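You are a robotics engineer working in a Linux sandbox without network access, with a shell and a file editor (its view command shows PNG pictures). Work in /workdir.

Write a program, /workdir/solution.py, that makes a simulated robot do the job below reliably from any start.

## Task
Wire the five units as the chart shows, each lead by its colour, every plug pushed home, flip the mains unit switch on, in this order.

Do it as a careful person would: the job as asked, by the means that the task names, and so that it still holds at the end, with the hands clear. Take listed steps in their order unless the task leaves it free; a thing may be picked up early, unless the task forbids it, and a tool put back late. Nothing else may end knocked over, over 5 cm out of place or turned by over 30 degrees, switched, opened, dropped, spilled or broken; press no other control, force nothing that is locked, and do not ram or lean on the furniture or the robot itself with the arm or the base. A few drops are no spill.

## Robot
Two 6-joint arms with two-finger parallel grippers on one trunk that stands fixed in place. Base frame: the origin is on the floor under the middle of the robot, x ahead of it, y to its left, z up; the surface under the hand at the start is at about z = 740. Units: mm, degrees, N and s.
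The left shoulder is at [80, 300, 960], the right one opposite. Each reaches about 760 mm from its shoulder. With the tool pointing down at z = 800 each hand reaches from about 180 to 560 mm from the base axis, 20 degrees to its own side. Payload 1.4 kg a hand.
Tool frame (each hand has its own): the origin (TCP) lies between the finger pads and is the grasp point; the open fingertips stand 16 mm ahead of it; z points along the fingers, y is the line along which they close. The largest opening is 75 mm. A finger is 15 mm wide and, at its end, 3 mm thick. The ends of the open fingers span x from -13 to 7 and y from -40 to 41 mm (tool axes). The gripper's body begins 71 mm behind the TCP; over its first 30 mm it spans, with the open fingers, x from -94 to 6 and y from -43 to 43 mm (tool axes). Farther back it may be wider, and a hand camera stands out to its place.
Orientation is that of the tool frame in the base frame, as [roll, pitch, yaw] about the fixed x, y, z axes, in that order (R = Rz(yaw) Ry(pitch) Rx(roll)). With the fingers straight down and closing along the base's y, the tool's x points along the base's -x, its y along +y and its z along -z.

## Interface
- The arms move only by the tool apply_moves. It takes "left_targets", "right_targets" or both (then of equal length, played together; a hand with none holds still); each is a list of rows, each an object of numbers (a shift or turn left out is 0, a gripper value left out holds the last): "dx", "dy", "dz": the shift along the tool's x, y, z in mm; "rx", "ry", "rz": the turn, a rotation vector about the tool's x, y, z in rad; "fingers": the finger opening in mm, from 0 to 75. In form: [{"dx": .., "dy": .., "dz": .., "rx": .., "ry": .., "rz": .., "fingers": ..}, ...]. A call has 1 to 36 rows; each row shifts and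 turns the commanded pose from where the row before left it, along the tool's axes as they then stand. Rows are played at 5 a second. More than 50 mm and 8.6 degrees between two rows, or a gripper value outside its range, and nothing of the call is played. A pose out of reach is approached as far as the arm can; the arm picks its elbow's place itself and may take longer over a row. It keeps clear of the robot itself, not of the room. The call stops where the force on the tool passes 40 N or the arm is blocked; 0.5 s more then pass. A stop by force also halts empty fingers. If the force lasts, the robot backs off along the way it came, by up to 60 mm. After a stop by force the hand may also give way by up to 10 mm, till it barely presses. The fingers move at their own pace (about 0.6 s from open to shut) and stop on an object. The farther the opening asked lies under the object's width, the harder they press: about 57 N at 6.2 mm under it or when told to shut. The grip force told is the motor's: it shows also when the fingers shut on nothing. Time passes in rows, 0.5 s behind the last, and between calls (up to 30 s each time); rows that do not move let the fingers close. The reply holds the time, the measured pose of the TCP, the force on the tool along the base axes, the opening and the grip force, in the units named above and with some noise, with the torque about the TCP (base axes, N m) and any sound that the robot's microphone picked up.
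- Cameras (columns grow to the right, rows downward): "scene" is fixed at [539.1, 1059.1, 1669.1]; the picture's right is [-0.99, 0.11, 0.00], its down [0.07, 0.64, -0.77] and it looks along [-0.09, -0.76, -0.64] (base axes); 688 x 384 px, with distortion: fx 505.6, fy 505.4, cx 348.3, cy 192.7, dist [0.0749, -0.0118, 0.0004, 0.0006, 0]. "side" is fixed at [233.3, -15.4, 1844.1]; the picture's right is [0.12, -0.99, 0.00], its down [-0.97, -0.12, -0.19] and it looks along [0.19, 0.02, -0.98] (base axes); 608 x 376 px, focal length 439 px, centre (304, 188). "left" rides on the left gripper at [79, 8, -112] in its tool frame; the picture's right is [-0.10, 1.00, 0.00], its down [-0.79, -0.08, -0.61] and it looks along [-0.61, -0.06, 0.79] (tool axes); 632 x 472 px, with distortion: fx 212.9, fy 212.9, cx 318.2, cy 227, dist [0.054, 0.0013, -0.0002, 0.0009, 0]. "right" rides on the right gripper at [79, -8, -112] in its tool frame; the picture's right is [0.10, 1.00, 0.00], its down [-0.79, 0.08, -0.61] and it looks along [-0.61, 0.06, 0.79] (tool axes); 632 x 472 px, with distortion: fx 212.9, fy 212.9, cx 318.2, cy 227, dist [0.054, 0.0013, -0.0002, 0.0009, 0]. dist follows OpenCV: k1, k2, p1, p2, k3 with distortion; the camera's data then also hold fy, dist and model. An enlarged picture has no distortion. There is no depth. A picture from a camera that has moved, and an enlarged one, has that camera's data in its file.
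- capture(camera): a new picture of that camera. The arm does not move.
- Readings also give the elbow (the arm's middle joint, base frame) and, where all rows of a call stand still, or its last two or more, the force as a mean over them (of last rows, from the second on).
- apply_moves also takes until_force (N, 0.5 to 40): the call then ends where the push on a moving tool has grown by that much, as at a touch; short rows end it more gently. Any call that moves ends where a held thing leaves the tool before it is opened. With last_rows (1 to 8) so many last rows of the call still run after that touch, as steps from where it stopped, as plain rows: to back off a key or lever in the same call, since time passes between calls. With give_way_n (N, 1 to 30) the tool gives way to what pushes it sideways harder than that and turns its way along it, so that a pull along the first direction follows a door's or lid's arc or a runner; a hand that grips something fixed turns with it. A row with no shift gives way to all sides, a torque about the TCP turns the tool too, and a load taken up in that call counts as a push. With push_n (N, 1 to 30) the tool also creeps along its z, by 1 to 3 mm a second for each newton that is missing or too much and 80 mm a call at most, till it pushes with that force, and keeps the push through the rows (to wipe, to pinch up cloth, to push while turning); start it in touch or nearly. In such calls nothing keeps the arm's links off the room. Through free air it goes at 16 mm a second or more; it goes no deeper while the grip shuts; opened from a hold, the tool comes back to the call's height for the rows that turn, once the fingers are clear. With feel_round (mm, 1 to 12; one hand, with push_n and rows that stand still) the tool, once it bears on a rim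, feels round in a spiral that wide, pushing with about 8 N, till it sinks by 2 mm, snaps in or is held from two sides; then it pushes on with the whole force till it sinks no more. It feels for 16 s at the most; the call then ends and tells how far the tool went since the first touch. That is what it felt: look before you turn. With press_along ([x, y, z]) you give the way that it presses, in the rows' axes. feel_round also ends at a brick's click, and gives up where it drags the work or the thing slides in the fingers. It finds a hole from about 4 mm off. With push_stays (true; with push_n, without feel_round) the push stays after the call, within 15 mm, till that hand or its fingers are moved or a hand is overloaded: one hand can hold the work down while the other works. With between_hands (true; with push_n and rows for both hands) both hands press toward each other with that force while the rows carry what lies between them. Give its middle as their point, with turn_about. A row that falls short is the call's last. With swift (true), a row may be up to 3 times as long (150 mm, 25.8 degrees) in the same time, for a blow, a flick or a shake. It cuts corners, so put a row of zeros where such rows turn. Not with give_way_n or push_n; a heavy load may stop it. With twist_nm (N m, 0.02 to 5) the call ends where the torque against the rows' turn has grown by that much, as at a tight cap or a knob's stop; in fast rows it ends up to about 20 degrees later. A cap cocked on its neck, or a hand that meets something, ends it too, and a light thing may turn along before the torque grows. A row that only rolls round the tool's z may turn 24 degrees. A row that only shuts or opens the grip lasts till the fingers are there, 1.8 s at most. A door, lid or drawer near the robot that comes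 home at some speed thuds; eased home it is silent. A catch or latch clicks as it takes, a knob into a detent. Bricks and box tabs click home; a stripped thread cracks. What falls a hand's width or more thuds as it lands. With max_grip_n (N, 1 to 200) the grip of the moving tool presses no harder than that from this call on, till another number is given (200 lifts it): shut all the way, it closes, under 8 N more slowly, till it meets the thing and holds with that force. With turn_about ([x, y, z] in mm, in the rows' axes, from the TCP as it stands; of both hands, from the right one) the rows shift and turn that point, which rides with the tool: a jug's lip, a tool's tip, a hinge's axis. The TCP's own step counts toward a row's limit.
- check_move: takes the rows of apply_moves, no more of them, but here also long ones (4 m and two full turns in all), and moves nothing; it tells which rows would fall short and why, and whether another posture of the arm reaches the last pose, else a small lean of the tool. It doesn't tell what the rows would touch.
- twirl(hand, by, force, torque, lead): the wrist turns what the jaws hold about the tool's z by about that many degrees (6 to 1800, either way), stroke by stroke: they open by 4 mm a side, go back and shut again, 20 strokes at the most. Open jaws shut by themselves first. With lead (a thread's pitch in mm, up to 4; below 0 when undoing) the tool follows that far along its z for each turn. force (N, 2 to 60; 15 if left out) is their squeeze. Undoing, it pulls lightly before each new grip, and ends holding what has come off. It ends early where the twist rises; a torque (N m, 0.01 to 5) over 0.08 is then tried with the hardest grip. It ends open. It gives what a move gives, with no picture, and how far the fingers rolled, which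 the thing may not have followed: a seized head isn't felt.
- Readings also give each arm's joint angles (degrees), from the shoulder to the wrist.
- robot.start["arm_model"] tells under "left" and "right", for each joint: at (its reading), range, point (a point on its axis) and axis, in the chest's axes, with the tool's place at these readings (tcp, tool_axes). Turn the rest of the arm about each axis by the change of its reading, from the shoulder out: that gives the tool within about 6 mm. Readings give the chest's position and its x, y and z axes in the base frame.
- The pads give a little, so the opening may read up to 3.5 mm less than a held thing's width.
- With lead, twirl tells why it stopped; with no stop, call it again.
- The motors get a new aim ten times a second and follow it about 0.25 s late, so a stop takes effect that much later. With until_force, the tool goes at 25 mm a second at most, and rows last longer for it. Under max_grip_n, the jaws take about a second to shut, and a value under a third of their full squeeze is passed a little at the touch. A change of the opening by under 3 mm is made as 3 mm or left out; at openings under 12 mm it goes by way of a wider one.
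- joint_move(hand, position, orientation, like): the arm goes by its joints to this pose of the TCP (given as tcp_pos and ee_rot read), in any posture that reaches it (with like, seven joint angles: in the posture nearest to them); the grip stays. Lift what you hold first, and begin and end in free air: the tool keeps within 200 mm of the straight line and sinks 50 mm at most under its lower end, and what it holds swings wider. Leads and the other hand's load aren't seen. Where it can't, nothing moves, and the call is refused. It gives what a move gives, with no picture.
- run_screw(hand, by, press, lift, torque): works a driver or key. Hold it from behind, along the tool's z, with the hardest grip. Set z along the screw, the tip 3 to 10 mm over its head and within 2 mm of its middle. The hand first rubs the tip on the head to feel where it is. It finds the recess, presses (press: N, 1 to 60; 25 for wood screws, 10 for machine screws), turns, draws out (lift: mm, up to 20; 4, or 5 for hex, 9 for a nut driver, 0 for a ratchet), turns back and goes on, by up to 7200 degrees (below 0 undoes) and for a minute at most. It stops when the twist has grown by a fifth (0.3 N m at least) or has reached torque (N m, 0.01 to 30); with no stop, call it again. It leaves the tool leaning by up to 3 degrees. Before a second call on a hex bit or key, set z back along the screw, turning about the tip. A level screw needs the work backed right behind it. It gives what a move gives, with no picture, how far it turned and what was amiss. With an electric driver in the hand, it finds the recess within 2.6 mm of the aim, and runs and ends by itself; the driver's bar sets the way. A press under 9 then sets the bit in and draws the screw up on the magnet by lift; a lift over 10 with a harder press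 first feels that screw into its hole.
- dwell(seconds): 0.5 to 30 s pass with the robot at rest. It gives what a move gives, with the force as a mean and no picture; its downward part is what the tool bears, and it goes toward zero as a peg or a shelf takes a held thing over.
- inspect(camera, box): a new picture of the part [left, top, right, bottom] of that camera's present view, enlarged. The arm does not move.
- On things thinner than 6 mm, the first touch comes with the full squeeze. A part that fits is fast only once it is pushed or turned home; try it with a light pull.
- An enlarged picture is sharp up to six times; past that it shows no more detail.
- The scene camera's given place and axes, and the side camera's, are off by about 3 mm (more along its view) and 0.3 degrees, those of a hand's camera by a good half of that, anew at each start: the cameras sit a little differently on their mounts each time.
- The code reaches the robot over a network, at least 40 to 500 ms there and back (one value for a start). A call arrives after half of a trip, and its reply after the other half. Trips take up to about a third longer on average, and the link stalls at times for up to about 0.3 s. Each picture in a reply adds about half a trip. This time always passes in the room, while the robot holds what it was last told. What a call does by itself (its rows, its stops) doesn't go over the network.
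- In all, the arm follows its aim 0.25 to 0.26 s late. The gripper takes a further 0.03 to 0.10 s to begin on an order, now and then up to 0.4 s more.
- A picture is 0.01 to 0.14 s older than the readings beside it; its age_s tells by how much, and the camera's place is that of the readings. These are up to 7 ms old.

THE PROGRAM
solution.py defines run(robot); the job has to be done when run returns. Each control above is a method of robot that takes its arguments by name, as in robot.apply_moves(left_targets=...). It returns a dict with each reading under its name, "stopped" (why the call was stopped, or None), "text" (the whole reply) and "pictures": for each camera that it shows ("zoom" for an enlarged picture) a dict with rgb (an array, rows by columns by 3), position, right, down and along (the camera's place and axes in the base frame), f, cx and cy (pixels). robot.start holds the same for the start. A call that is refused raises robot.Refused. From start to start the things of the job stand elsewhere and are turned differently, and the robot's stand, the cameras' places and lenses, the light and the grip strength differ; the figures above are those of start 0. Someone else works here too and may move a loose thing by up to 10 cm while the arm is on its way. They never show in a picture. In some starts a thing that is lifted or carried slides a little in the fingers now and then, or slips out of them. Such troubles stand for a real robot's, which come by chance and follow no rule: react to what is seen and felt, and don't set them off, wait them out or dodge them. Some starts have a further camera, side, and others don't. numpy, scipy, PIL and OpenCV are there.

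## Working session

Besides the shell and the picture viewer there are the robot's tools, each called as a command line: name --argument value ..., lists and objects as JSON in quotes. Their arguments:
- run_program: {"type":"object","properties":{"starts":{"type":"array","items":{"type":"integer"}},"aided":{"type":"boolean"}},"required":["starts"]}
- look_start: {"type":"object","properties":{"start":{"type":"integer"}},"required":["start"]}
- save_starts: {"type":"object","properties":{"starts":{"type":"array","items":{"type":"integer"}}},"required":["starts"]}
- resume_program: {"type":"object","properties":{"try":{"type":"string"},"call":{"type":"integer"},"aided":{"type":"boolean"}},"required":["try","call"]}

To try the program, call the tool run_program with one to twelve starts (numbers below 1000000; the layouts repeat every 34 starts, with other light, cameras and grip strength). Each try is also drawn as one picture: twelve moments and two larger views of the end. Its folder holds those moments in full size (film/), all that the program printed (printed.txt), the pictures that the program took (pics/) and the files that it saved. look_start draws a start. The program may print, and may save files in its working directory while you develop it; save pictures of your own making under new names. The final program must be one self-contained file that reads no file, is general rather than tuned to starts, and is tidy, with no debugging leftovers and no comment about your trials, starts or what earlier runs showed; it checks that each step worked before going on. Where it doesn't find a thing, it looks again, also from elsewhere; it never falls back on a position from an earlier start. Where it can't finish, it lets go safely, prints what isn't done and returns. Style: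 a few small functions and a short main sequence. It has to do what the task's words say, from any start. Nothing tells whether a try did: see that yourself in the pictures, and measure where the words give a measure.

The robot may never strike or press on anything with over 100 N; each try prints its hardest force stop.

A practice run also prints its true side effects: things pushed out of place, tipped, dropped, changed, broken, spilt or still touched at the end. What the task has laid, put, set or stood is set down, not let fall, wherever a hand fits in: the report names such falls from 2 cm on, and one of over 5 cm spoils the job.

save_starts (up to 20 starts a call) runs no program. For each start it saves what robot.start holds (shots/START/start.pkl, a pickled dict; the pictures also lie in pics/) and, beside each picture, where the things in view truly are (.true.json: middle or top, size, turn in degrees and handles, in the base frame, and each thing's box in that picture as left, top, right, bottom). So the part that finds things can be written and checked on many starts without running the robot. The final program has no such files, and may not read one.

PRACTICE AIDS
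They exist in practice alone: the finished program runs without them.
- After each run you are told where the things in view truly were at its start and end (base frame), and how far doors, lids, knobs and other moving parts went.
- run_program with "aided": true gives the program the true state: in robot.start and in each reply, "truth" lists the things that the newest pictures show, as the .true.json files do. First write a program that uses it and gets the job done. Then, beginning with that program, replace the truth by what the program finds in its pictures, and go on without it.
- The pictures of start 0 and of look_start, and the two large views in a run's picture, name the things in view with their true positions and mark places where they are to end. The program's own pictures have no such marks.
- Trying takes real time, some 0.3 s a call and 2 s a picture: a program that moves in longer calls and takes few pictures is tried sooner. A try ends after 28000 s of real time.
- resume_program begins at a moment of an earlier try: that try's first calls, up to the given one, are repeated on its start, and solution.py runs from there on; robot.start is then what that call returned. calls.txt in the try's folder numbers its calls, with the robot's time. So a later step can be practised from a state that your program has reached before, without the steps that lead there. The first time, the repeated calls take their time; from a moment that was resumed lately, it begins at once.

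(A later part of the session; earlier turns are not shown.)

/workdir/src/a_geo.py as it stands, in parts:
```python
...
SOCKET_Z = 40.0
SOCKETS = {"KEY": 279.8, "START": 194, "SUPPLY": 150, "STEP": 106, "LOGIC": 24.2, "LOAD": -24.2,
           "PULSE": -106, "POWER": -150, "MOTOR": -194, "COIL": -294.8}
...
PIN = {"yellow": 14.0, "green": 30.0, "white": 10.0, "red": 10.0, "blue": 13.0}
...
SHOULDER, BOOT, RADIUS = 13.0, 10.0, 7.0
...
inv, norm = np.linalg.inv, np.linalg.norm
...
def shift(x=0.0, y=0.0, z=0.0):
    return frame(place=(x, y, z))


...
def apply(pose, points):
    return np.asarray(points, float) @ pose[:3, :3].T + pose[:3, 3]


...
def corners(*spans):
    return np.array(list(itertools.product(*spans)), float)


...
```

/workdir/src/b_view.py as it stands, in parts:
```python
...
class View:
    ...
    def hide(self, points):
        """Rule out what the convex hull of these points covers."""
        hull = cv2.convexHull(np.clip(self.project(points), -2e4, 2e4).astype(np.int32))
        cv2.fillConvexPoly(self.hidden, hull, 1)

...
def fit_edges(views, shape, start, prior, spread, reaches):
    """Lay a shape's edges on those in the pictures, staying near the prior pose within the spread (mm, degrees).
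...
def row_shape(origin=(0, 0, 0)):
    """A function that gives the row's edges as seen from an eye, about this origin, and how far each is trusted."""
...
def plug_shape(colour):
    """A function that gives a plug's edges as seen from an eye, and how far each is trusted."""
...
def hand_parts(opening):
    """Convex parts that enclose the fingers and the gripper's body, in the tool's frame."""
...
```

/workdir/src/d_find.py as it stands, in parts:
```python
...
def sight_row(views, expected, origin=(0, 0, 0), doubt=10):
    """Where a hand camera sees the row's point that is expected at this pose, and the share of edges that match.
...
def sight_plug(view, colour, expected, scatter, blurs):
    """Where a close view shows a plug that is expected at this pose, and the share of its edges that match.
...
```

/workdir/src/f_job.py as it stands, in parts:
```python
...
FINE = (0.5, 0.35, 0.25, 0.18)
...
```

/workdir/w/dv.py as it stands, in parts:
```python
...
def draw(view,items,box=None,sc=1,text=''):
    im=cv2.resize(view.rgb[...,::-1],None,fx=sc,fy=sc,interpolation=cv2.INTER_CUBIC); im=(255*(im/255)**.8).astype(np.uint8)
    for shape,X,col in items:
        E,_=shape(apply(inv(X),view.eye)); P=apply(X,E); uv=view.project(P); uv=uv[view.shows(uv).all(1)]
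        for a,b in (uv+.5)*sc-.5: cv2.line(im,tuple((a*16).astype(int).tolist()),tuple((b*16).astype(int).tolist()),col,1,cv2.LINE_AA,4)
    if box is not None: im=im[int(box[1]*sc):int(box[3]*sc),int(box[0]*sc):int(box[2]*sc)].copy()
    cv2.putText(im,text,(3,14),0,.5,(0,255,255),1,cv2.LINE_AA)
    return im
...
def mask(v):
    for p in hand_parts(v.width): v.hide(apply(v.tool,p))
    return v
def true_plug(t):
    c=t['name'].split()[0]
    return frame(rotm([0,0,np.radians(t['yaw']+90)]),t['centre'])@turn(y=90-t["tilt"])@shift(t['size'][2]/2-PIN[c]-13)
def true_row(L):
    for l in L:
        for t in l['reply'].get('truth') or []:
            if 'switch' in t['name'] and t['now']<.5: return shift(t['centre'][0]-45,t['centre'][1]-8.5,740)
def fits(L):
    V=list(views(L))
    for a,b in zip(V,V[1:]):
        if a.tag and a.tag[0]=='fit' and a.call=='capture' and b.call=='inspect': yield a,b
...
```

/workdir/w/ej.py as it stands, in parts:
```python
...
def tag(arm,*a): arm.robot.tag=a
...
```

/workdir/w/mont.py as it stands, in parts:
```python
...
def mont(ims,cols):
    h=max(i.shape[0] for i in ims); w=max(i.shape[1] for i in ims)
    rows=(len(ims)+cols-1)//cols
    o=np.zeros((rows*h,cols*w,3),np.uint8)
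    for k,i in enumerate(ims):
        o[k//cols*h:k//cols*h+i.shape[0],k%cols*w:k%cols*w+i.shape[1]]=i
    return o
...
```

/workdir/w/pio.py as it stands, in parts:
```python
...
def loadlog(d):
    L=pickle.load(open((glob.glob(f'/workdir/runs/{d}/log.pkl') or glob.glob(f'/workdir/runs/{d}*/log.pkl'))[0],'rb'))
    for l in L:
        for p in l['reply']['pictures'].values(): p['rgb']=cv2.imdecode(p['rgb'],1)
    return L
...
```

View /workdir/start0/pics/000_scene.png

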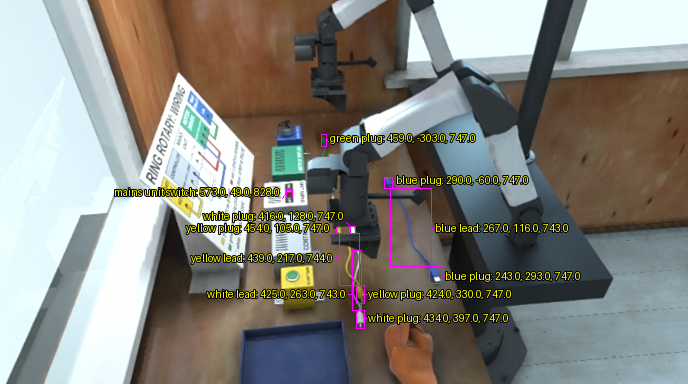

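```bash
cd /workdir; python3 w/sum.py 016; grep -n "push\|feel" runs/016_start0/printed.txt | head -70
```

```text
## s/016_start0
14 y START/l (448,112|-80) g0,-40,0: h0.9 w13.0 H0.84 f.79/.93 f.8/.94 2.7 5.6 9.3 11.3 p18:-2.6 p23:-2.3 p27:-2.3! p30:2.1*! SLID f.78/.94 HOME
49 y KEY/l (380,378|100) g0,-40,0: h0.93 w12.7 H0.81 f.82/.88 f.81/.83 2.4 4.5 6.0 8.6 p18:-2.7 p23:-0.8 p27:1.9*! SLID f.76/.77 HOME
83 g COIL/r (460,-292|-80) g0,-40,0: h0.97 w12.7 H0.76 f.76/.96 f.73/.84 3.9 7.9 11.8 16.6 p18:-2.5 p23:-2.0 p27:2.2! p30:4.9! p30:5.8! p32:6.6*! SLID f.77/.94 HOME
120 g MOTOR/r (414,-74|80) g0,-40,0: h0.89 w13.0 H0.76 f.78/.87 f.8/.8 2.5 5.5 10.7 17.8 p18:-0.2 p23:3.8 p27:10.1* SLID f.89/.85 HOME
155 w SUPPLY/l (424,406|80) g0,-40,0: h0.91 w13.0 H0.82 SLID f.73/.78 f.74/.82 3.0 4.2 5.7 9.1* f.7/.77 HOME
186 w LOGIC/l (408,68|-40) g0,-40,0: h0.8 w13.2 H0.83 f.72/.91 f.73/.92 2.2 4.9 6.9 7.5 p18:-2.1 p23:-0.7 p27:0.3* f.8/.91 HOME
221 r LOAD/r (404,34|60) g0,-40,0: h0.97 w13.0 H0.84 f.77/.85 f.77/.72 -0.2 2.1 4.1 5.3 p18:0.7* f.83/.77 HOME
254 r POWER/l (312,-132|-120) g0,-40,0: h0.98 w13.0 H0.8 f.77/.86 f.77/.73 3.9 5.1 6.9 11.6* f.73/.69 HOME
286 b PULSE/l (274,-62|-80) g0,-40,0: h1.0 w14.2 H0.78 f.85/.73 f.74/.65 5.3 8.8 12.0 12.5 p18:-1.8 p23:3.4* f.81/.52 HOME
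320 b STEP/r (264,154|110) g0,-20,0 MOVE: h0.91 w14.2
338 b STEP/l (330,114|30) g0,-40,0: h0.96 w14.4 H0.72 f.75/.47 <blue lead: the plug or its socket was not seen>
361 b STEP/l (438,150|20) g0,-40,0: h1.0 w13.9 H0.67 f.77/.65 f.75/.59 -1.4 -1.6 -1.4 -1.5 MISS f.77/.6 f.78/.57 f.77/.55 -2.6 -2.1 -2.4 -0.5 p18:-2.7 p23:-2.0 p27:0.3! p30:1.9*! SLID f.87/.55 HOME knob 0.61 11.046381 knob grip [ 5 6.12928121320161 [-1.1 10 19.259234067867165 [ knob 0.6 11.091272 <All plugs are home and the switch is on.> <real 933>
## s/016_start1
14 y KEY/l (468,326|80) g0,-40,0: h0.95 w12.9 H0.9 f.87/.94 f.8/.91 1.1 2.9 6.6 8.9 p18:-2.9 p23:-0.4 p27:1.8*! f.67/.89 HOME
48 y START/l (394,170|-100) g0,-40,0: h0.95 w13.3 H0.8 f.72/.92 f.9/.92 2.4 4.8 8.6 11.1 p18:-2.0 p23:1.0* SLID f.88/.93 HOME
81 g MOTOR/r (472,-96|80) g0,-40,0: h0.98 w12.9 H0.87 f.8/.91 f.86/.86 4.0 8.3 14.7 19.4 p18:0.2 p23:1.2 p27:2.0 p30:9.1! p30:11.2*! SLID f.89/.92 HOME
117 g COIL/r (388,-320|-90) g0,-40,0: h0.97 w12.8 H0.75 f.73/.0 f.81/.0 5.9 10.2 14.3 17.9 p18:-1.6 p23:1.5 p27:5.8 p30:8.3*! f.7/.0 HOME
152 w SUPPLY/l (404,28|-80) g0,-40,0: h0.86 w13.0 H0.87 f.82/.84 f.81/.85 1.0 2.3 2.8 4.2 p18:-1.0 p23:1.4* f.75/.77 HOME
186 w LOGIC/l (354,372|100) g0,-40,0: h0.9 w12.8 H0.82 f.83/.89 f.62/.81 2.4 4.6 6.3 7.6 p18:-2.0 p23:1.1* f.7/.85 HOME
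220 b PULSE/l (406,-106|-80) g0,-40,0: h1.0 w13.9 H0.74 SLID f.92/.78 f.83/.74 1.9 5.2 9.0 14.1* f.66/.71 HOME
252 b STEP/r (320,186|100) g0,-40,0 MOVE: h0.87 w0.0 <blue lead: the fingers did not close on the plug>
268 b STEP/r (328,180|100) g0,-40,0 MOVE: h0.71 w0.0 <blue lead: the fingers did not close on the plug>
284 b STEP/r (326,182|100) g0,-40,0 MOVE: h0.85 w14.1
302 r POWER/r (330,-212|-80) g0,-20,0 MOVE: h0.98 w12.9
319 b STEP/l (432,140|30) g0,-40,0: h0.99 w14.1 H0.87 f.83/.77 f.81/.66 1.9 3.0 4.7 5.0 p18:-2.5 p23:1.8* SLID f.76/.63 HOME
352 r POWER/r (384,-204|-30) g0,-40,0: h1.0 w13.3 H0.89 f.81/.83 f.77/.63 1.8 2.3 3.2 4.1 p18:-2.4 p23:-0.6 p27:-0.1 p30:0.9*! SLID f.85/.55 HOME
387 r LOAD/r (278,10|140) g0,-40,0: h0.97 w12.8 H0.73 SLID f.76/.76 f.77/.62 4.4 5.9 7.9 10.4 p18:-0.5* f.72/.63 HOME knob 0.59 11.202755 <Not done: the switch was not seen.> <real 869>
## s/016_start2
14 y KEY/l (474,364|90) g0,-40,0: h0.93 w13.0 H0.86 f.87/.95 f.83/.92 2.0 4.1 4.7 8.6 p18:-2.9 p23:1.3* f.82/.85 HOME
47 y START/l (440,158|-60) g0,-40,0: h0.93 w13.2 H0.88 f.89/.91 f.84/.88 2.4 4.7 6.7 10.1 p18:-1.9 p23:0.5* f.85/.93 HOME
80 w LOGIC/l (414,-24|-90) g0,-40,0: h0.92 w12.8 H0.86 f.69/.92 f.74/.93 2.9 4.1 5.6 6.8 p18:-1.3 p23:1.0* f.79/.92 HOME
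114 w SUPPLY/l (408,262|80) g0,-40,0: h0.91 w13.0 H0.8 f.71/.84 f.72/.86 5.2 5.9 6.5 8.5 p18:-0.9* f.83/.83 HOME
146 r POWER/r (394,-298|-80) g0,-40,0: h0.93 w12.8 H0.85 f.85/.89 f.86/.89 3.3 5.1 7.3 8.1 p18:-2.6 p23:-0.6 p27:1.8* SLID f.8/.93 HOME
180 r LOAD/r (334,58|110) g0,-40,0: h0.93 w13.0 H0.75 f.77/.79 f.77/.69 5.8 6.1 6.5 6.7 MISS f.78/.68 f.74/.76 f.79/.74 6.7 7.4 7.2 7.9 MISS f.71/.65 f.76/.71 f.77/.73 6.8 7.1 7.3 7.7 MISS f.77/.64 <red lead: the plug did not go in>
242 r LOAD/l (406,50|50) g0,-40,0: h0.6 <red lead: the plug is not where it was seen>
256 r LOAD/l (396,38|-130) g0,-34,0: h0.86 w0.0 <red lead: the fingers did not close on the plug>
272 r LOAD/l (396,38|-130) g0,-34,0: h0.65 w0.0 <red lead: the fingers did not close on the plug>
288 r LOAD/l (396,38|-130) g0,-34,0: h0.84 w0.0 <red lead: the fingers did not close on the plug>
304 r LOAD/l (396,38|-130) g0,-34,0: h0.82 w0.0 <red lead: the fingers did not close on the plug>
320 r LOAD/l (396,38|-130) g0,-34,0: h0.82 w0.0 <red lead: the fingers did not close on the plug>
336 r LOAD/l (396,38|-130) g0,-34,0: h0.81 w0.0 <red lead: the fingers did not close on the plug>
352 r LOAD/l (396,38|-130) g0,-34,0: h0.82 w0.0 <red lead: the fingers did not close on the plug>
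368 r LOAD/l (396,38|-130) g0,-34,0: h0.84 w0.0 <red lead: the fingers did not close on the plug>
384 r LOAD/l (396,38|-130) g0,-34,0: h0.82 w0.0 <red lead: the fingers did not close on the plug>
400 r LOAD/l (396,38|-130) g0,-34,0: h0.85 w0.0 <red lead: the fingers did not close on the plug>
416 r LOAD/l (396,38|-130) g0,-34,0: h0.86 w0.0 <red lead: the fingers did not close on the plug>
432 r LOAD/l (396,38|-130) g0,-34,0: h0.72 w0.0 <red lead: the fingers did not close on the plug>
448 r LOAD/l (396,38|-130) g0,-34,0: h0.82 w0.0 <red lead: the fingers did not close on the plug> <Not done: no plug in COIL, LOAD, MOTOR, PULSE, STEP.> <real 888>
## s/016_start3
20 y KEY/l (458,154|50) g0,-40,0: h0.49 <yellow lead: the plug is not where it was seen>
34 w LOGIC/l (500,130|-70) g13,-40,-5 MOVE: h0.96 w13.6
51 y KEY/l (468,166|50) g0,-40,0: h0.4 <yellow lead: the plug is not where it was seen>
64 y KEY/l (484,248|70) g0,-40,0: h0.95 w9.0 <yellow lead: the fingers did not close on the plug>
81 y KEY/l (470,256|70) g0,-40,0: h0.89 w13.2 H0.82 f.68/.94 f.71/.89 2.4 3.7 6.6 9.1 p18:0.4* f.82/.88 HOME
113 g COIL/r (464,-222|90) g0,-40,0: h0.88 w13.2 H0.89 f.88/.82 SLID f.78/.94 5.3 11.5 14.8 14.9 p18:-3.1 p23:-3.0 p27:-26.7! p30:-15.3! p30:-14.8! p32:-12.3! f.71/.94 NO SNAP
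150 w LOGIC/l (408,174|-40) g0,-40,0: h0.83 w13.2 H0.74 f.74/.9 f.63/.92 2.8 3.4 4.1 5.3 p18:-1.3 p23:-0.4* f.7/.9 HOME
184 w SUPPLY/l (308,212|110) g31,-0,177 MOVE: h0.82 w13.9
201 w SUPPLY/l (424,246|70) g0,-40,0: h0.82 w12.7 H0.77 f.8/.84 f.81/.84 2.0 3.4 4.9 8.6* f.75/.84 HOME
232 y START/l (370,170|-110) g0,-40,0: h0.9 w12.9 H0.8 f.7/.81 f.8/.76 3.5 5.2 9.0 10.9 p18:-2.4 p23:-0.2* f.8/.67 HOME
265 b PULSE/l (356,-174|-100) g0,-40,0: h1.0 w14.1 H0.95 f.89/.86 f.87/.84 1.9 2.4 4.3 6.5 p18:-2.2 p23:-1.8 p27:-0.7 p30:-0.2 p30:-0.1 p32:0.1 f.87/.84 NO SNAP
303 b STEP/l (346,190|90) g0,0,0 MOVE: h1.0 w14.1
320 b STEP/l (376,176|40) g0,-40,0: h0.99 w14.1 H0.85 f.83/.67 f.87/.68 3.2 4.6 7.7 9.1 p18:-2.2 p23:1.5* f.81/.63 HOME
353 r LOAD/r (416,2|70) g0,-40,0: h0.88 w13.0 H0.9 SLID f.84/.74 SLID f.83/.74 -26.7 -54.8 -65.7 -57.8 MISS f.85/.9 f.85/.72 f.8/.73 -27.6 -54.9 -66.9 -60.8 MISS SLID f.86/.86 f.86/.77 f.8/.76 -28.3 -55.0 -63.8 -55.5 MISS f.82/.91 <red lead: the plug did not go in>
415 r POWER/r (358,-90|-10) g0,-40,0: h0.93 w13.2 H0.92 f.83/.89 f.86/.71 6.8 8.2 9.0 10.3 p18:-1.7 p23:-0.5* f.87/.67 HOME
449 g MOTOR/r (462,-270|160) g30,42,168 MOVE: h0.75 w13.2
466 g MOTOR/r (322,-104|100) g0,-40,0: h0.66 w13.0 H0.81 f.84/.92 f.81/.76 4.3 8.0 13.4 15.0 p18:-3.0 p23:-2.3 p27:3.4 p30:4.6! p30:5.4! p32:4.6! f.84/.69 NO SNAP
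503 r LOAD/r (268,-210|-170) g31,-0,177 MOVE: h0.98 w0.0 <red lead: the fingers did not close on the plug>
519 r LOAD/r (284,-192|-180) g31,-0,177 MOVE: h0.91 w0.0 <red lead: the fingers did not close on the plug>
535 r LOAD/r (284,-194|-180) g31,-0,177 MOVE: h0.91 w0.0 <red lead: the fingers did not close on the plug> <Not done: no plug in LOAD.> <real 1303>
12:28 t44   feel 3 2.7 [ 3.4  1.   3.6  0.  -1.2  0.1] [-3.7  1.7  0.3] 
13:29 t48   feel 3 5.6 [ 6.3  0.9  0.4 -0.4 -1.1 -0.2] [-2.3 -0.2 -3.4] 
14:30 t50   feel 8 9.3 [11.3  2.1  1.5 -0.5 -1.4  0.3] [-5.8  1.1 -3. ] 
15:31 t53   feel 13 11.3 [14.5  2.4  2.5 -0.1 -1.3 -0.1] [-13.    0.7   0.4] 
16:32 t55   push 18 -2.6 [ 1.1  0.4  0.  -0.5 -0.6 -0.4] [-13.7   0.2   0.5] [-0.03, 0.27, -0.04]  
17:33 t58   push 23 -2.3 [ 1.4  0.7  0.  -1.3 -0.8 -0.7] [-15.2   0.5  -2.3] [-0.05, 0.24, -0.04]  
18:34 t59   push 27 -2.3 [-2.3  0.  -0.5 -2.2  0.9 -0.9] [ 1.4 -1.3 -5. ] [0.02, 0.23, 0.06]  nd): the arm was blocked; the comma
19:35 t62   push 30 2.1 [ 2.1 -0.1  0.9 -2.6 -0.8 -1.1] [-3.2 -1.  -2.7] [0.05, -0.27, 0.24] heard: snap and): the arm was blocked; the comm
32:63 t107   feel 3 2.4 [ 3.2 -0.1  1.8  0.5 -0.8  0.2] [-1.9  0.7 -0.3] 
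33:64 t111   feel 3 4.5 [ 5.3 -0.5  0.7  0.2 -0.6 -0.2] [-3.9  0.7  1.2] 
34:65 t113   feel 8 6.0 [ 8.  -0.5  1.9  0.5 -0.9 -0.1] [-8.7 -0.7 -0.2] 
35:66 t115   feel 13 8.6 [11.9 -0.2  2.2  0.  -1.8 -0.5] [-15.    0.8  -0.3] 
36:67 t117   push 18 -2.7 [ 1.   0.3  0.7  0.3 -0.4 -0.2] [-11.9  -0.5   1.1] [0.03, 0.35, -0.09]  
37:68 t120   push 23 -0.8 [ 2.9  0.7  1.4  0.6 -1.  -0.4] [-16.1  -0.5   1.2] [0.04, 0.09, -0.07]  
38:69 t122   push 27 1.9 [ 1.9  0.2  1.1  1.1 -0.1 -0.3] [ 0.4  0.  -1.3] [0.08, 0.08, 0.05] heard: snap nd): the arm was blocked; the comma
51:97 t167   feel 3 3.9 [ 4.6 -1.   1.4  0.1 -0.9  0.3] [-0.5  0.5 -2.4] 
52:98 t171   feel 3 7.9 [ 8.6  0.3  1.6  0.3 -0.8  0.1] [ 0.5 -0.4 -1.5] 
53:99 t173   feel 8 11.8 [13.8 -0.6  2.6 -0.1 -1.4  0. ] [-5.9 -0.2 -2.3] 
54:100 t175   feel 13 16.6 [19.8 -1.   3.1 -0.  -2.  -0.2] [-8.7 -1.  -1.9] 
55:101 t177   push 18 -2.5 [ 1.3 -1.   0.2  0.  -0.3  0.1] [-17.3  -1.3   1.6] [0.02, 0.14, -0.03]  
56:102 t180   push 23 -2.0 [ 1.8 -1.2  0.   0.2 -0.4  0.3] [-14.9  -0.6   0.2] [-0.04, 0.15, -0.02]  
57:103 t182   push 27 2.2 [ 2.2  0.  -1.3  0.9 -0.2  0.2] [ 2.5  2.  -5.7] [-0.08, 0.21, -0.11]  and): the arm was blocked; the comm
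58:104 t184   push 30 4.9 [ 4.9  0.1 -0.8  1.  -2.   0.1] [-1.5  0.9 -5.1] [-0.1, -0.34, -0.17]  hand): the arm was blocked; the com
59:105 t187   push 30 5.8 [ 5.8  0.6 -0.9  1.8 -2.9  0.2] [-1.7  0.8 -4.7] [-0.1, -0.34, -0.14]  hand): the arm was blocked; the com
60:106 t189   push 32 6.6 [ 6.6  0.4 -0.9  1.8 -3.9  0.2] [-3.   0.2 -3.6] [-0.06, -0.29, -0.18] heard: snap hand): the arm was blocked; the com
73:135 t238   feel 3 2.5 [ 3.3 -0.8  3.1  0.4 -1.   0.1] [-0.9  0.2 -0.7] 
74:136 t242   feel 3 5.5 [ 6.3 -0.6  1.7  0.2 -1.1 -0.1] [ 2.3  0.6 -2.4] 
75:137 t244   feel 8 10.7 [12.8 -1.3  3.8  0.1 -1.7 -0.5] [-3.1  1.1 -3.9] 
76:138 t246   feel 13 17.8 [21.1 -1.5  5.7  0.4 -2.4 -0.8] [-6.  -0.7 -4.3] 
77:139 t248   push 18 -0.2 [ 3.6 -0.4 -0.1  0.6 -0.5 -0.4] [-11.4  -1.4  -2.5] [0.0, 0.26, -0.03]  
78:140 t250   push 23 3.8 [ 7.6 -0.6  0.2  1.7 -1.3 -0.5] [-9.4  0.3 -3.3] [0.04, 0.3, -0.04]  
79:141 t253   push 27 10.1 [13.9 -0.2 -0.2  2.5 -2.5 -1.1] [-9.3  1.  -3.1] [-0.02, 0.31, -0.05] heard: snap 
93:169 t304   feel 3 3.0 [ 3.7  0.4  2.7  0.1 -0.9  0.1] [-5.7  1.1 -0.2] 
94:170 t308   feel 3 4.2 [ 4.9  1.3  3.5 -0.1 -0.1  0.1] [-5.4  1.   1.1] 
95:171 t310   feel 8 5.7 [ 7.6  1.9  4.1  0.  -0.4  0.4] [-8.1  0.7 -0.7] 
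96:172 t312   feel 13 9.1 [12.3  2.2  4.7  0.1 -1.3  0.4] [-12.5   0.9  -2. ] heard: snap
108:201 t359   feel 3 2.2 [ 3.  -0.2  2.8 -0.6 -0.9 -0.1] [-2.  -0.5  0.1] 
109:202 t363   feel 3 4.9 [ 5.6  1.7  0.8 -0.1 -0.3  0.3] [-2.8  0.5  0.7] 
110:203 t365   feel 8 6.9 [ 8.9  2.3  1.1  0.2 -0.7  0.2] [-10.3   1.1   2.8] 
111:204 t367   feel 13 7.5 [10.7  2.1  2.  -0.1 -0.9  0.6] [-11.5   0.6   1.6] 
112:205 t369   push 18 -2.1 [ 1.6  0.4 -0.1 -0.1 -0.8  0.1] [-12.5   0.1   0. ] [-0.01, 0.12, -0.01]  
113:206 t371   push 23 -0.7 [ 3.   0.3 -0.3 -0.4 -1.5  0.2] [-10.2  -0.9  -0.2] [-0.01, 0.28, -0.04]  
114:207 t374   push 27 0.3 [ 4.   0.5 -0.5 -0.5 -2.   0.2] [-17.7   1.2  -0.4] [-0.09, 0.12, 0.01] heard: snap 
126:236 t423   feel 3 -0.2 [ 0.5  2.2  2.5  0.4 -0.3  0.5] [0.2 2.3 0.7] 
127:237 t427   feel 3 2.1 [ 2.8  0.2  0.6  0.3 -0.4 -0.1] [-3.1 -1.9  0.7] 
128:238 t429   feel 8 4.1 [ 6.1 -0.9  1.2 -0.  -0.6  0.1] [-7.7  0.   0.8] 
129:239 t431   feel 13 5.3 [ 8.5 -1.6  1.6  0.1 -1.  -0.5] [-11.9   0.    0.6] 
130:240 t433   push 18 0.7 [ 4.5 -0.4  0.2  0.3 -0.8 -0.1] [-10.    0.6  -1.1] [-0.02, 0.23, 0.1] heard: snap 
142:269 t486   feel 3 3.9 [ 4.7  0.9  0.8 -0.3 -0.5  0.2] [-3.3  1.6 -0.5] 
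143:270 t490   feel 3 5.1 [ 5.9  1.1  0.6 -0.2 -0.6  0.1] [-2.2  0.2  1.1] 
144:271 t492   feel 8 6.9 [ 8.9  1.7  1.9 -0.4 -0.8  0.4] [-4.4 -3.3 -2.4] 
145:272 t495   feel 13 11.6 [14.9  2.5  1.1  0.2 -1.4  0.5] [-15.4   4.5   0.1] heard: snap
157:301 t546   feel 3 5.3 [ 6.   3.3 -0.7  0.2 -0.9  0.8] [ 0.4 -1.9 -1.2] 
158:302 t550   feel 3 8.8 [ 9.5  1.2 -0.9 -0.7 -0.3 -0. ] [ 1.1 -3.9  0.7] 
159:303 t552   feel 8 12.0 [14.   1.5 -0.2 -0.6 -0.8  0.6] [-4.6 -2.1 -0.9] 
160:304 t554   feel 13 12.5 [15.7  2.3  0.1 -0.5 -0.6  0.6] [-13.8   1.4  -0.6] 
161:305 t556   push 18 -1.8 [ 1.9  0.4  0.1 -0.5 -0.6  0.3] [-13.8   0.3  -2.4] [-0.09, 0.21, 0.06]  
162:306 t558   push 23 3.4 [ 7.1  0.7  0.8 -0.8 -1.3  0.1] [-12.9  -0.5  -0.2] [-0.04, 0.24, -0.1] heard: snap 
186:375 t680   feel 3 -1.4 [-0.7  2.9 -0.8  0.3  0.   0.5] [-6.9  1.4  0.6] 
187:376 t684   feel 3 -1.6 [-0.9  3.2 -0.1  0.3 -0.2  0.5] [-3.4  0.5  0.3] 
188:377 t686   feel 8 -1.4 [ 0.6  3.6  0.5  0.2 -0.7  0.7] [-9.6  1.  -0.7] 
189:378 t688   feel 13 -1.5 [ 1.7  3.3  1.   0.5 -1.3  0.9] [-13.8   0.   -1. ] 
196:389 t707   feel 3 -2.6 [-1.8 -3.   3.  -0.2  0.1 -0.7] [-4.6 -0.3  1.4] 
197:390 t711   feel 3 -2.1 [-1.3 -3.1  2.7 -0.4 -0.3 -0.4] [-3.  -0.6  1.4] 
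198:391 t713   feel 8 -2.4 [-0.3 -2.8  3.3 -0.5 -0.8 -0.5] [-9.2  0.5 -0.9] 
199:392 t715   feel 13 -0.5 [ 2.8 -3.3  3.6 -0.7 -1.5 -0.1] [-11.7  -1.4   0.4] 
200:393 t718   push 18 -2.7 [ 1.   0.1  0.   0.1 -0.4  0.2] [-14.6  -0.6   2.9] [0.14, 0.27, 0.04]  
201:394 t720   push 23 -2.0 [ 1.8 -0.2  0.1  0.4 -1.   0.5] [-11.8  -0.7   0.4] [0.09, 0.29, 0.01]  
202:395 t722   push 27 0.3 [ 0.3 -0.9 -0.7  1.  -0.5  0.5] [ 0.8 -1.4 -5.2] [0.28, 0.21, 0.05]  nd): the arm was blocked; the comma
203:396 t725   push 30 1.9 [ 1.9 -0.7 -0.9  0.5 -2.   0.6] [-2.5 -1.1 -4. ] [0.19, -0.21, 0.04] heard: snap and): the arm was blocked; the comm
```

View /workdir/runs/016_start0/film.png

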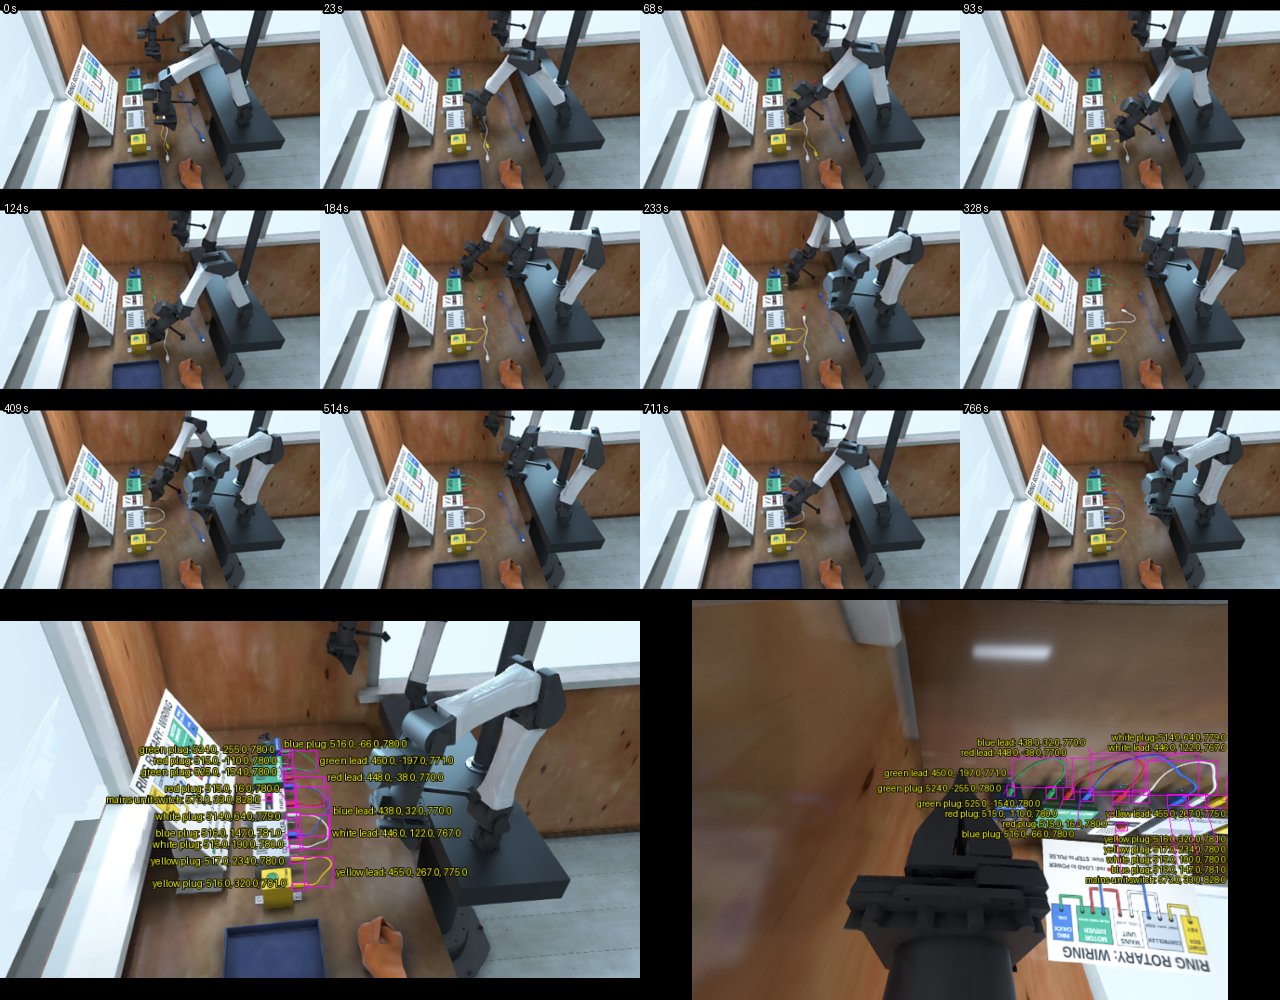

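```bash
cd /workdir; cat w/pio.py w/mont.py; cat > w/ef.py <<'EOF'
from dv import *
import time
# evaluates sight_fit's row fit on logged views: tip error against truth
def cases(runs):
    for run in runs:
        L=loadlog(run); ROW=true_row(L); filled=set()
        tags={i:l['tag'] for i,l in enumerate(L)}
        for whole,near in fits(L):
            f=[t for i,t in tags.items() if i<near.i and t[:1]==('survey',)][-1]
            _,colour,socket,mouth,held=near.tag[:5]
            ts=[t for t in near.truth if t['name']==colour+' plug' and t['centre'][2]>760]
            if not ts: continue
            t=min(ts,key=lambda t:abs(t['centre'][1]-ROW[1,3]-SOCKETS[socket]))
            P=true_plug(t)
            if P[0,0]<0: continue
            yield run,whole,near,colour,socket,mouth,held,f[1],f[2],inv(ROW@shift(0,SOCKETS[socket],SOCKET_Z))@P
if __name__=='__main__':
  for run,whole,near,colour,socket,mouth,held,filled,row,T in cases(sys.argv[1:]):
    org=(0,SOCKETS[socket],SOCKET_Z)
    plug,ps=fit_edges([near], plug_shape(colour), *[near.tool @ held] * 2, (0.7, 0.5, 0.5, 3, 1, 0.5), (5, 3, 3))
    other,os_=sight_plug(near, colour, near.tool @ held, (3, 1, 2, 5, 5, 1), FINE)
    if os_>ps+.15: plug=other
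    mask(whole); mask(near)
    for view in (whole, near):
        view.hide(apply(plug, corners((-40, SHOULDER), (-8, 8), (-8, 8))))
        view.hide(apply(plug, corners((0, SHOULDER + PIN[colour]), (-4, 4), (-4, 4))))
    m,share=sight_row([whole,near],mouth,org,doubt=5)
    tip=(13+PIN[colour],0,0)
    print(run[-1],near.i,colour[0],socket,len(filled),'%.2f'%share,apply(T,tip).round(0),(apply(inv(m)@plug,tip)-apply(T,tip)).round(1))
EOF
time python3 w/ef.py 016_start0 016_start1 > /tmp/ef.txt; cat /tmp/ef.txt | paste - - 
```

```text
import json,cv2,numpy as np,pickle,glob
def loadpic(f):
    d=json.load(open(f[:-4]+'.json')); d={k:(np.array(v) if isinstance(v,list) else v) for k,v in d.items()}
    d['rgb']=cv2.imread(f)[...,::-1].copy(); return d
def loadlog(d):
    L=pickle.load(open((glob.glob(f'/workdir/runs/{d}/log.pkl') or glob.glob(f'/workdir/runs/{d}*/log.pkl'))[0],'rb'))
    for l in L:
        for p in l['reply']['pictures'].values(): p['rgb']=cv2.imdecode(p['rgb'],1)
    return L
def ray(p,u,v):
    d=p['along']+p['right']*(u-p['cx'])/p['f']+p['down']*(v-p['cy'])/p['f']; return d
def hit(p,u,v,ax,val):
    d=ray(p,u,v); return p['position']+d*(val-p['position'][ax])/d[ax]
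import pickle,sys,cv2,numpy as np
def mont(ims,cols):
    h=max(i.shape[0] for i in ims); w=max(i.shape[1] for i in ims)
    rows=(len(ims)+cols-1)//cols
    o=np.zeros((rows*h,cols*w,3),np.uint8)
    for k,i in enumerate(ims):
        o[k//cols*h:k//cols*h+i.shape[0],k%cols*w:k%cols*w+i.shape[1]]=i
    return o
if __name__=='__main__':
    cam=sys.argv[1]; ims=[]
    for s in sys.argv[2:]:
        d=pickle.load(open(f'shots/{s}/start.pkl','rb'))
        if cam not in d['pictures']: print('no',s); continue
        im=d['pictures'][cam]['rgb'][...,::-1].copy()
        cv2.putText(im,s,(5,25),0,0.9,(0,255,255),2); ims.append(im)
    cv2.imwrite('w/m.png',mont(ims,3))
0 24 y START 0 0.93 [-37.   5.  -1.] [2.4 0.3 1.9]	0 27 y START 0 0.95 [-7. -0. -1.] [ 2.7 -0.   0.4]
0 39 y START 0 0.93 [14. -1.  0.] [ 3.1  0.5 -1.3]	0 59 y KEY 1 0.89 [-36.   4.   1.] [ 0.8 -0.3  2.5]
0 62 y KEY 1 0.83 [-9.  1. -5.] [ 1.4 -0.1  0.4]	0 73 y KEY 1 0.70 [13. -0.  0.] [ 1.   0.4 -0.9]
0 93 g COIL 2 1.00 [-27.   3.  -5.] [-0.7  1.8  0.5]	0 96 g COIL 2 0.88 [-4.  0.  0.] [ 1.6  0.4 -0.6]
0 110 g COIL 2 0.98 [29. -1.  0.] [-1.8 -0.1  7.5]	0 131 g MOTOR 3 0.88 [-29.   0.  -9.] [0.8 1.3 1.9]
0 134 g MOTOR 3 0.77 [-5.  0. -2.] [1.1 0.9 0.7]	0 145 g MOTOR 3 0.86 [30.  0.  0.] [3.7 0.  0.2]
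0 165 w SUPPLY 4 0.75 [-34.   2.  -1.] [ 3.7  2.  -0.5]	0 168 w SUPPLY 4 0.86 [-7.  0. -4.] [-2.6  0.8  1.5]
0 176 w SUPPLY 4 0.79 [10. -0. -1.] [2.6 0.8 1. ]	0 197 w LOGIC 5 0.91 [-33.   5.  -3.] [1.3 0.8 2.3]
0 200 w LOGIC 5 0.90 [-7. -2. -0.] [0.9 0.1 0.8]	0 211 w LOGIC 5 0.91 [ 9. -1.  1.] [ 0.7  0.9 -0.8]
0 232 r LOAD 6 0.93 [-29.  -0. -11.] [-0.  -0.1  1.4]	0 235 r LOAD 6 0.79 [-7.  1.  2.] [4.5 0.4 0. ]
0 244 r LOAD 6 0.77 [10. -0.  0.] [ 1.   1.  -1.2]	0 265 r POWER 7 0.87 [-29.  -0.  -4.] [0.2 1.  0.4]
0 268 r POWER 7 0.78 [-6.  1. -4.] [ 2.6  0.5 -0.6]	0 276 r POWER 7 0.73 [10. -0.  0.] [ 0.7 -0.2  0.2]
0 297 b PULSE 8 0.62 [-27.   3.  -3.] [2.6 0.  1.9]	0 300 b PULSE 8 0.62 [-5.  1. -2.] [ 4.5 -0.7 -0.7]
0 310 b PULSE 8 0.56 [12. -1.  0.] [ 2.   0.6 -1.9]	0 349 b STEP 9 0.49 [-32.   4.   1.] [-0.3  1.1 -1.3]
0 371 b STEP 9 0.60 [-31.   2.   0.] [-2.7 -0.8  0.7]	0 374 b STEP 9 0.58 [-1.  2. -2.] [-8.8 -0.1  2.5]
0 382 b STEP 9 0.64 [-1.  2. -1.] [-1.2 -0.  -0.1]	0 385 b STEP 9 0.61 [-6.  1.  0.] [-7.5 -1.4  1.2]
0 388 b STEP 9 0.59 [-2. -1. -3.] [-6.8 -1.4  1.9]	0 400 b STEP 9 0.59 [12. -0. -0.] [-5.1  1.  -1.8]
1 24 y KEY 0 0.93 [-30.  -2.  -7.] [0.  1.6 1.8]	1 27 y KEY 0 0.91 [-8. -1. -4.] [0.2 0.7 0.5]
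1 38 y KEY 0 0.89 [14. -0. -0.] [-0.3  1.3  1.5]	1 58 y START 1 0.92 [-33.   2.  -8.] [ 2.  -0.1  1.3]
1 61 y START 1 0.91 [-6. -0. -2.] [ 0.7  0.2 -0.1]	1 71 y START 1 0.93 [14. -0. -0.] [1.9 0.5 0. ]
1 91 g MOTOR 2 0.92 [-29.  -4. -14.] [2.5 0.7 1.1]	1 94 g MOTOR 2 0.86 [-10.   0.  -3.] [ 3.4  1.  -0. ]
1 107 g MOTOR 2 0.92 [30.  0.  0.] [ 2.7  0.3 -2. ]	1 127 g COIL 3 1.00 [-27.  -2. -15.] [-0.7  1.2  1. ]
1 130 g COIL 3 0.90 [-5.  1. -3.] [2.3 0.3 0.4]	1 142 g COIL 3 1.00 [30. -1. -1.] [-0.5  0.8  4.4]
1 163 w SUPPLY 4 0.84 [-33.   1.  -7.] [0.2 1.1 3. ]	1 166 w SUPPLY 4 0.84 [-5. -0. -4.] [-1.2  0.9  0.8]
1 176 w SUPPLY 4 0.77 [10. -1.  0.] [0.5 1.  0. ]	1 197 w LOGIC 5 0.90 [-31.   4.  -7.] [1.2 1.1 1.7]
1 200 w LOGIC 5 0.81 [-8. -1. -4.] [ 1.1 -0.1  1.3]	1 210 w LOGIC 5 0.87 [10. -1.  0.] [ 1.7  1.1 -0.7]
1 231 b PULSE 6 0.79 [-31.   6.  -6.] [-1.2 -0.7  0.3]	1 234 b PULSE 6 0.73 [-4. -0.  1.] [-0.8  0.7  0.4]
1 242 b PULSE 6 0.69 [12. -0.  0.] [-0.9  0.8 -1.2]	1 329 b STEP 7 0.75 [-30.   2.  -7.] [-1.4  0.5  2.2]
1 332 b STEP 7 0.68 [-5.  0. -4.] [-2.4  0.3  0.7]	1 342 b STEP 7 0.67 [11. -0. -0.] [-1.1  1.2  1.7]
1 362 r POWER 8 0.76 [-26.  -4. -14.] [-2.9  0.8  1.2]	1 365 r POWER 8 0.66 [-3.  0. -0.] [-2.   0.3 -1. ]
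1 377 r POWER 8 0.57 [ 9. -0. -0.] [-1.8 -0.8  0.1]	1 398 r LOAD 9 0.77 [-25.  -6. -15.] [0.  0.8 1.3]
1 401 r LOAD 9 0.64 [-7. -1. -5.] [ 2.6  0.7 -0.3]	1 410 r LOAD 9 0.66 [10.  0.  0.] [ 3.4 -0.8 -2.3]
real	1m44.817s
user	3m14.128s
sys	0m5.748s
```

```bash
cd /workdir; cat > w/ev.py <<'EOF'
from ef import *
ims=[]
for run,whole,near,colour,socket,mouth,held,filled,row,T in cases(sys.argv[1:2]):
    if str(near.i) not in sys.argv[2:]: continue
    org=(0,SOCKETS[socket],SOCKET_Z)
    plug,ps=fit_edges([near], plug_shape(colour), *[near.tool @ held] * 2, (0.7, 0.5, 0.5, 3, 1, 0.5), (5, 3, 3))
    mask(whole); mask(near)
    for view in (whole, near):
        view.hide(apply(plug, corners((-40, SHOULDER), (-8, 8), (-8, 8))))
        view.hide(apply(plug, corners((0, SHOULDER + PIN[colour]), (-4, 4), (-4, 4))))
    m,share=sight_row([whole,near],mouth,org,doubt=5)
    ims+=[draw(whole,[(row_shape(org),m,(255,0,255))],box=(0,100,632,400),sc=1.5)[::-1,::-1],draw(near,[(row_shape(org),m,(255,0,255))],sc=.95)[::-1,::-1]]
cv2.imwrite('w/m.png',np.vstack([np.hstack([a[:440],b[:440]]) for a,b in zip(ims[::2],ims[1::2])]))
EOF
python3 w/ev.py 016_start0 374 300
```

```text
(no output)
```

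View /workdir/w/m.png

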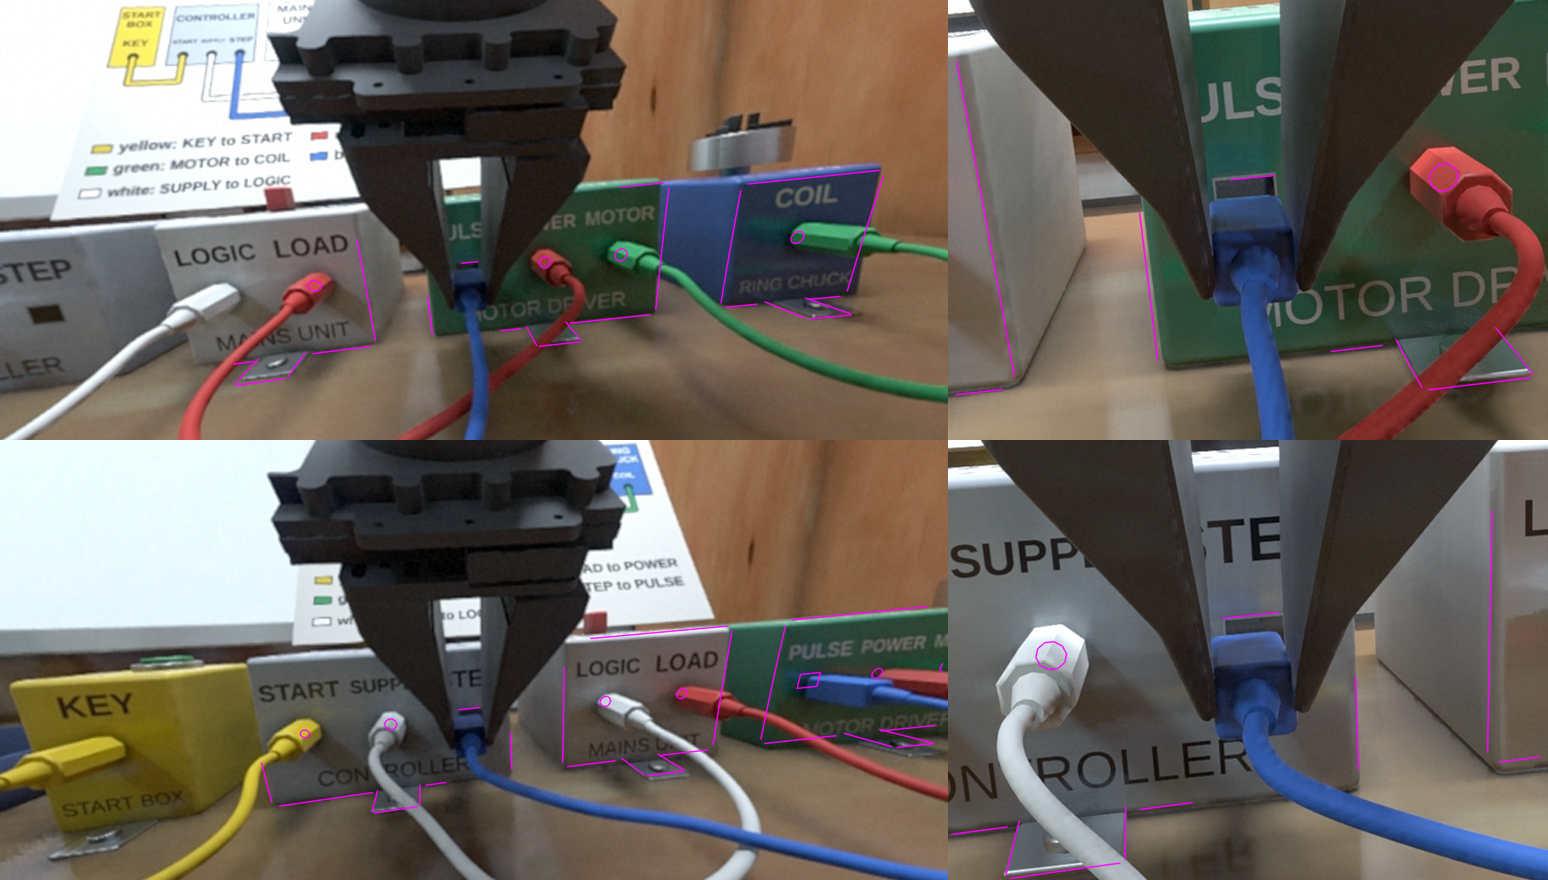

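```bash
cd /workdir; cat > w/t.py <<'EOF'
from ef import *
L=loadlog('016_start0'); ims=[]
for whole,near in fits(L):
    if near.i not in (300,374): continue
    for sel in ([0],[1],[2,3,4,5]):
        whole.hidden[:]=0
        for k in sel: whole.hide(apply(whole.tool,hand_parts(whole.width)[k]))
        im=whole.rgb[...,::-1].copy(); im[whole.hidden>0,2]=200; ims.append(cv2.resize(im[::-1,::-1],None,fx=.6,fy=.6))
cv2.imwrite('w/m.png',mont(ims,3))
EOF
python3 w/t.py
```

```text
(no output)
```

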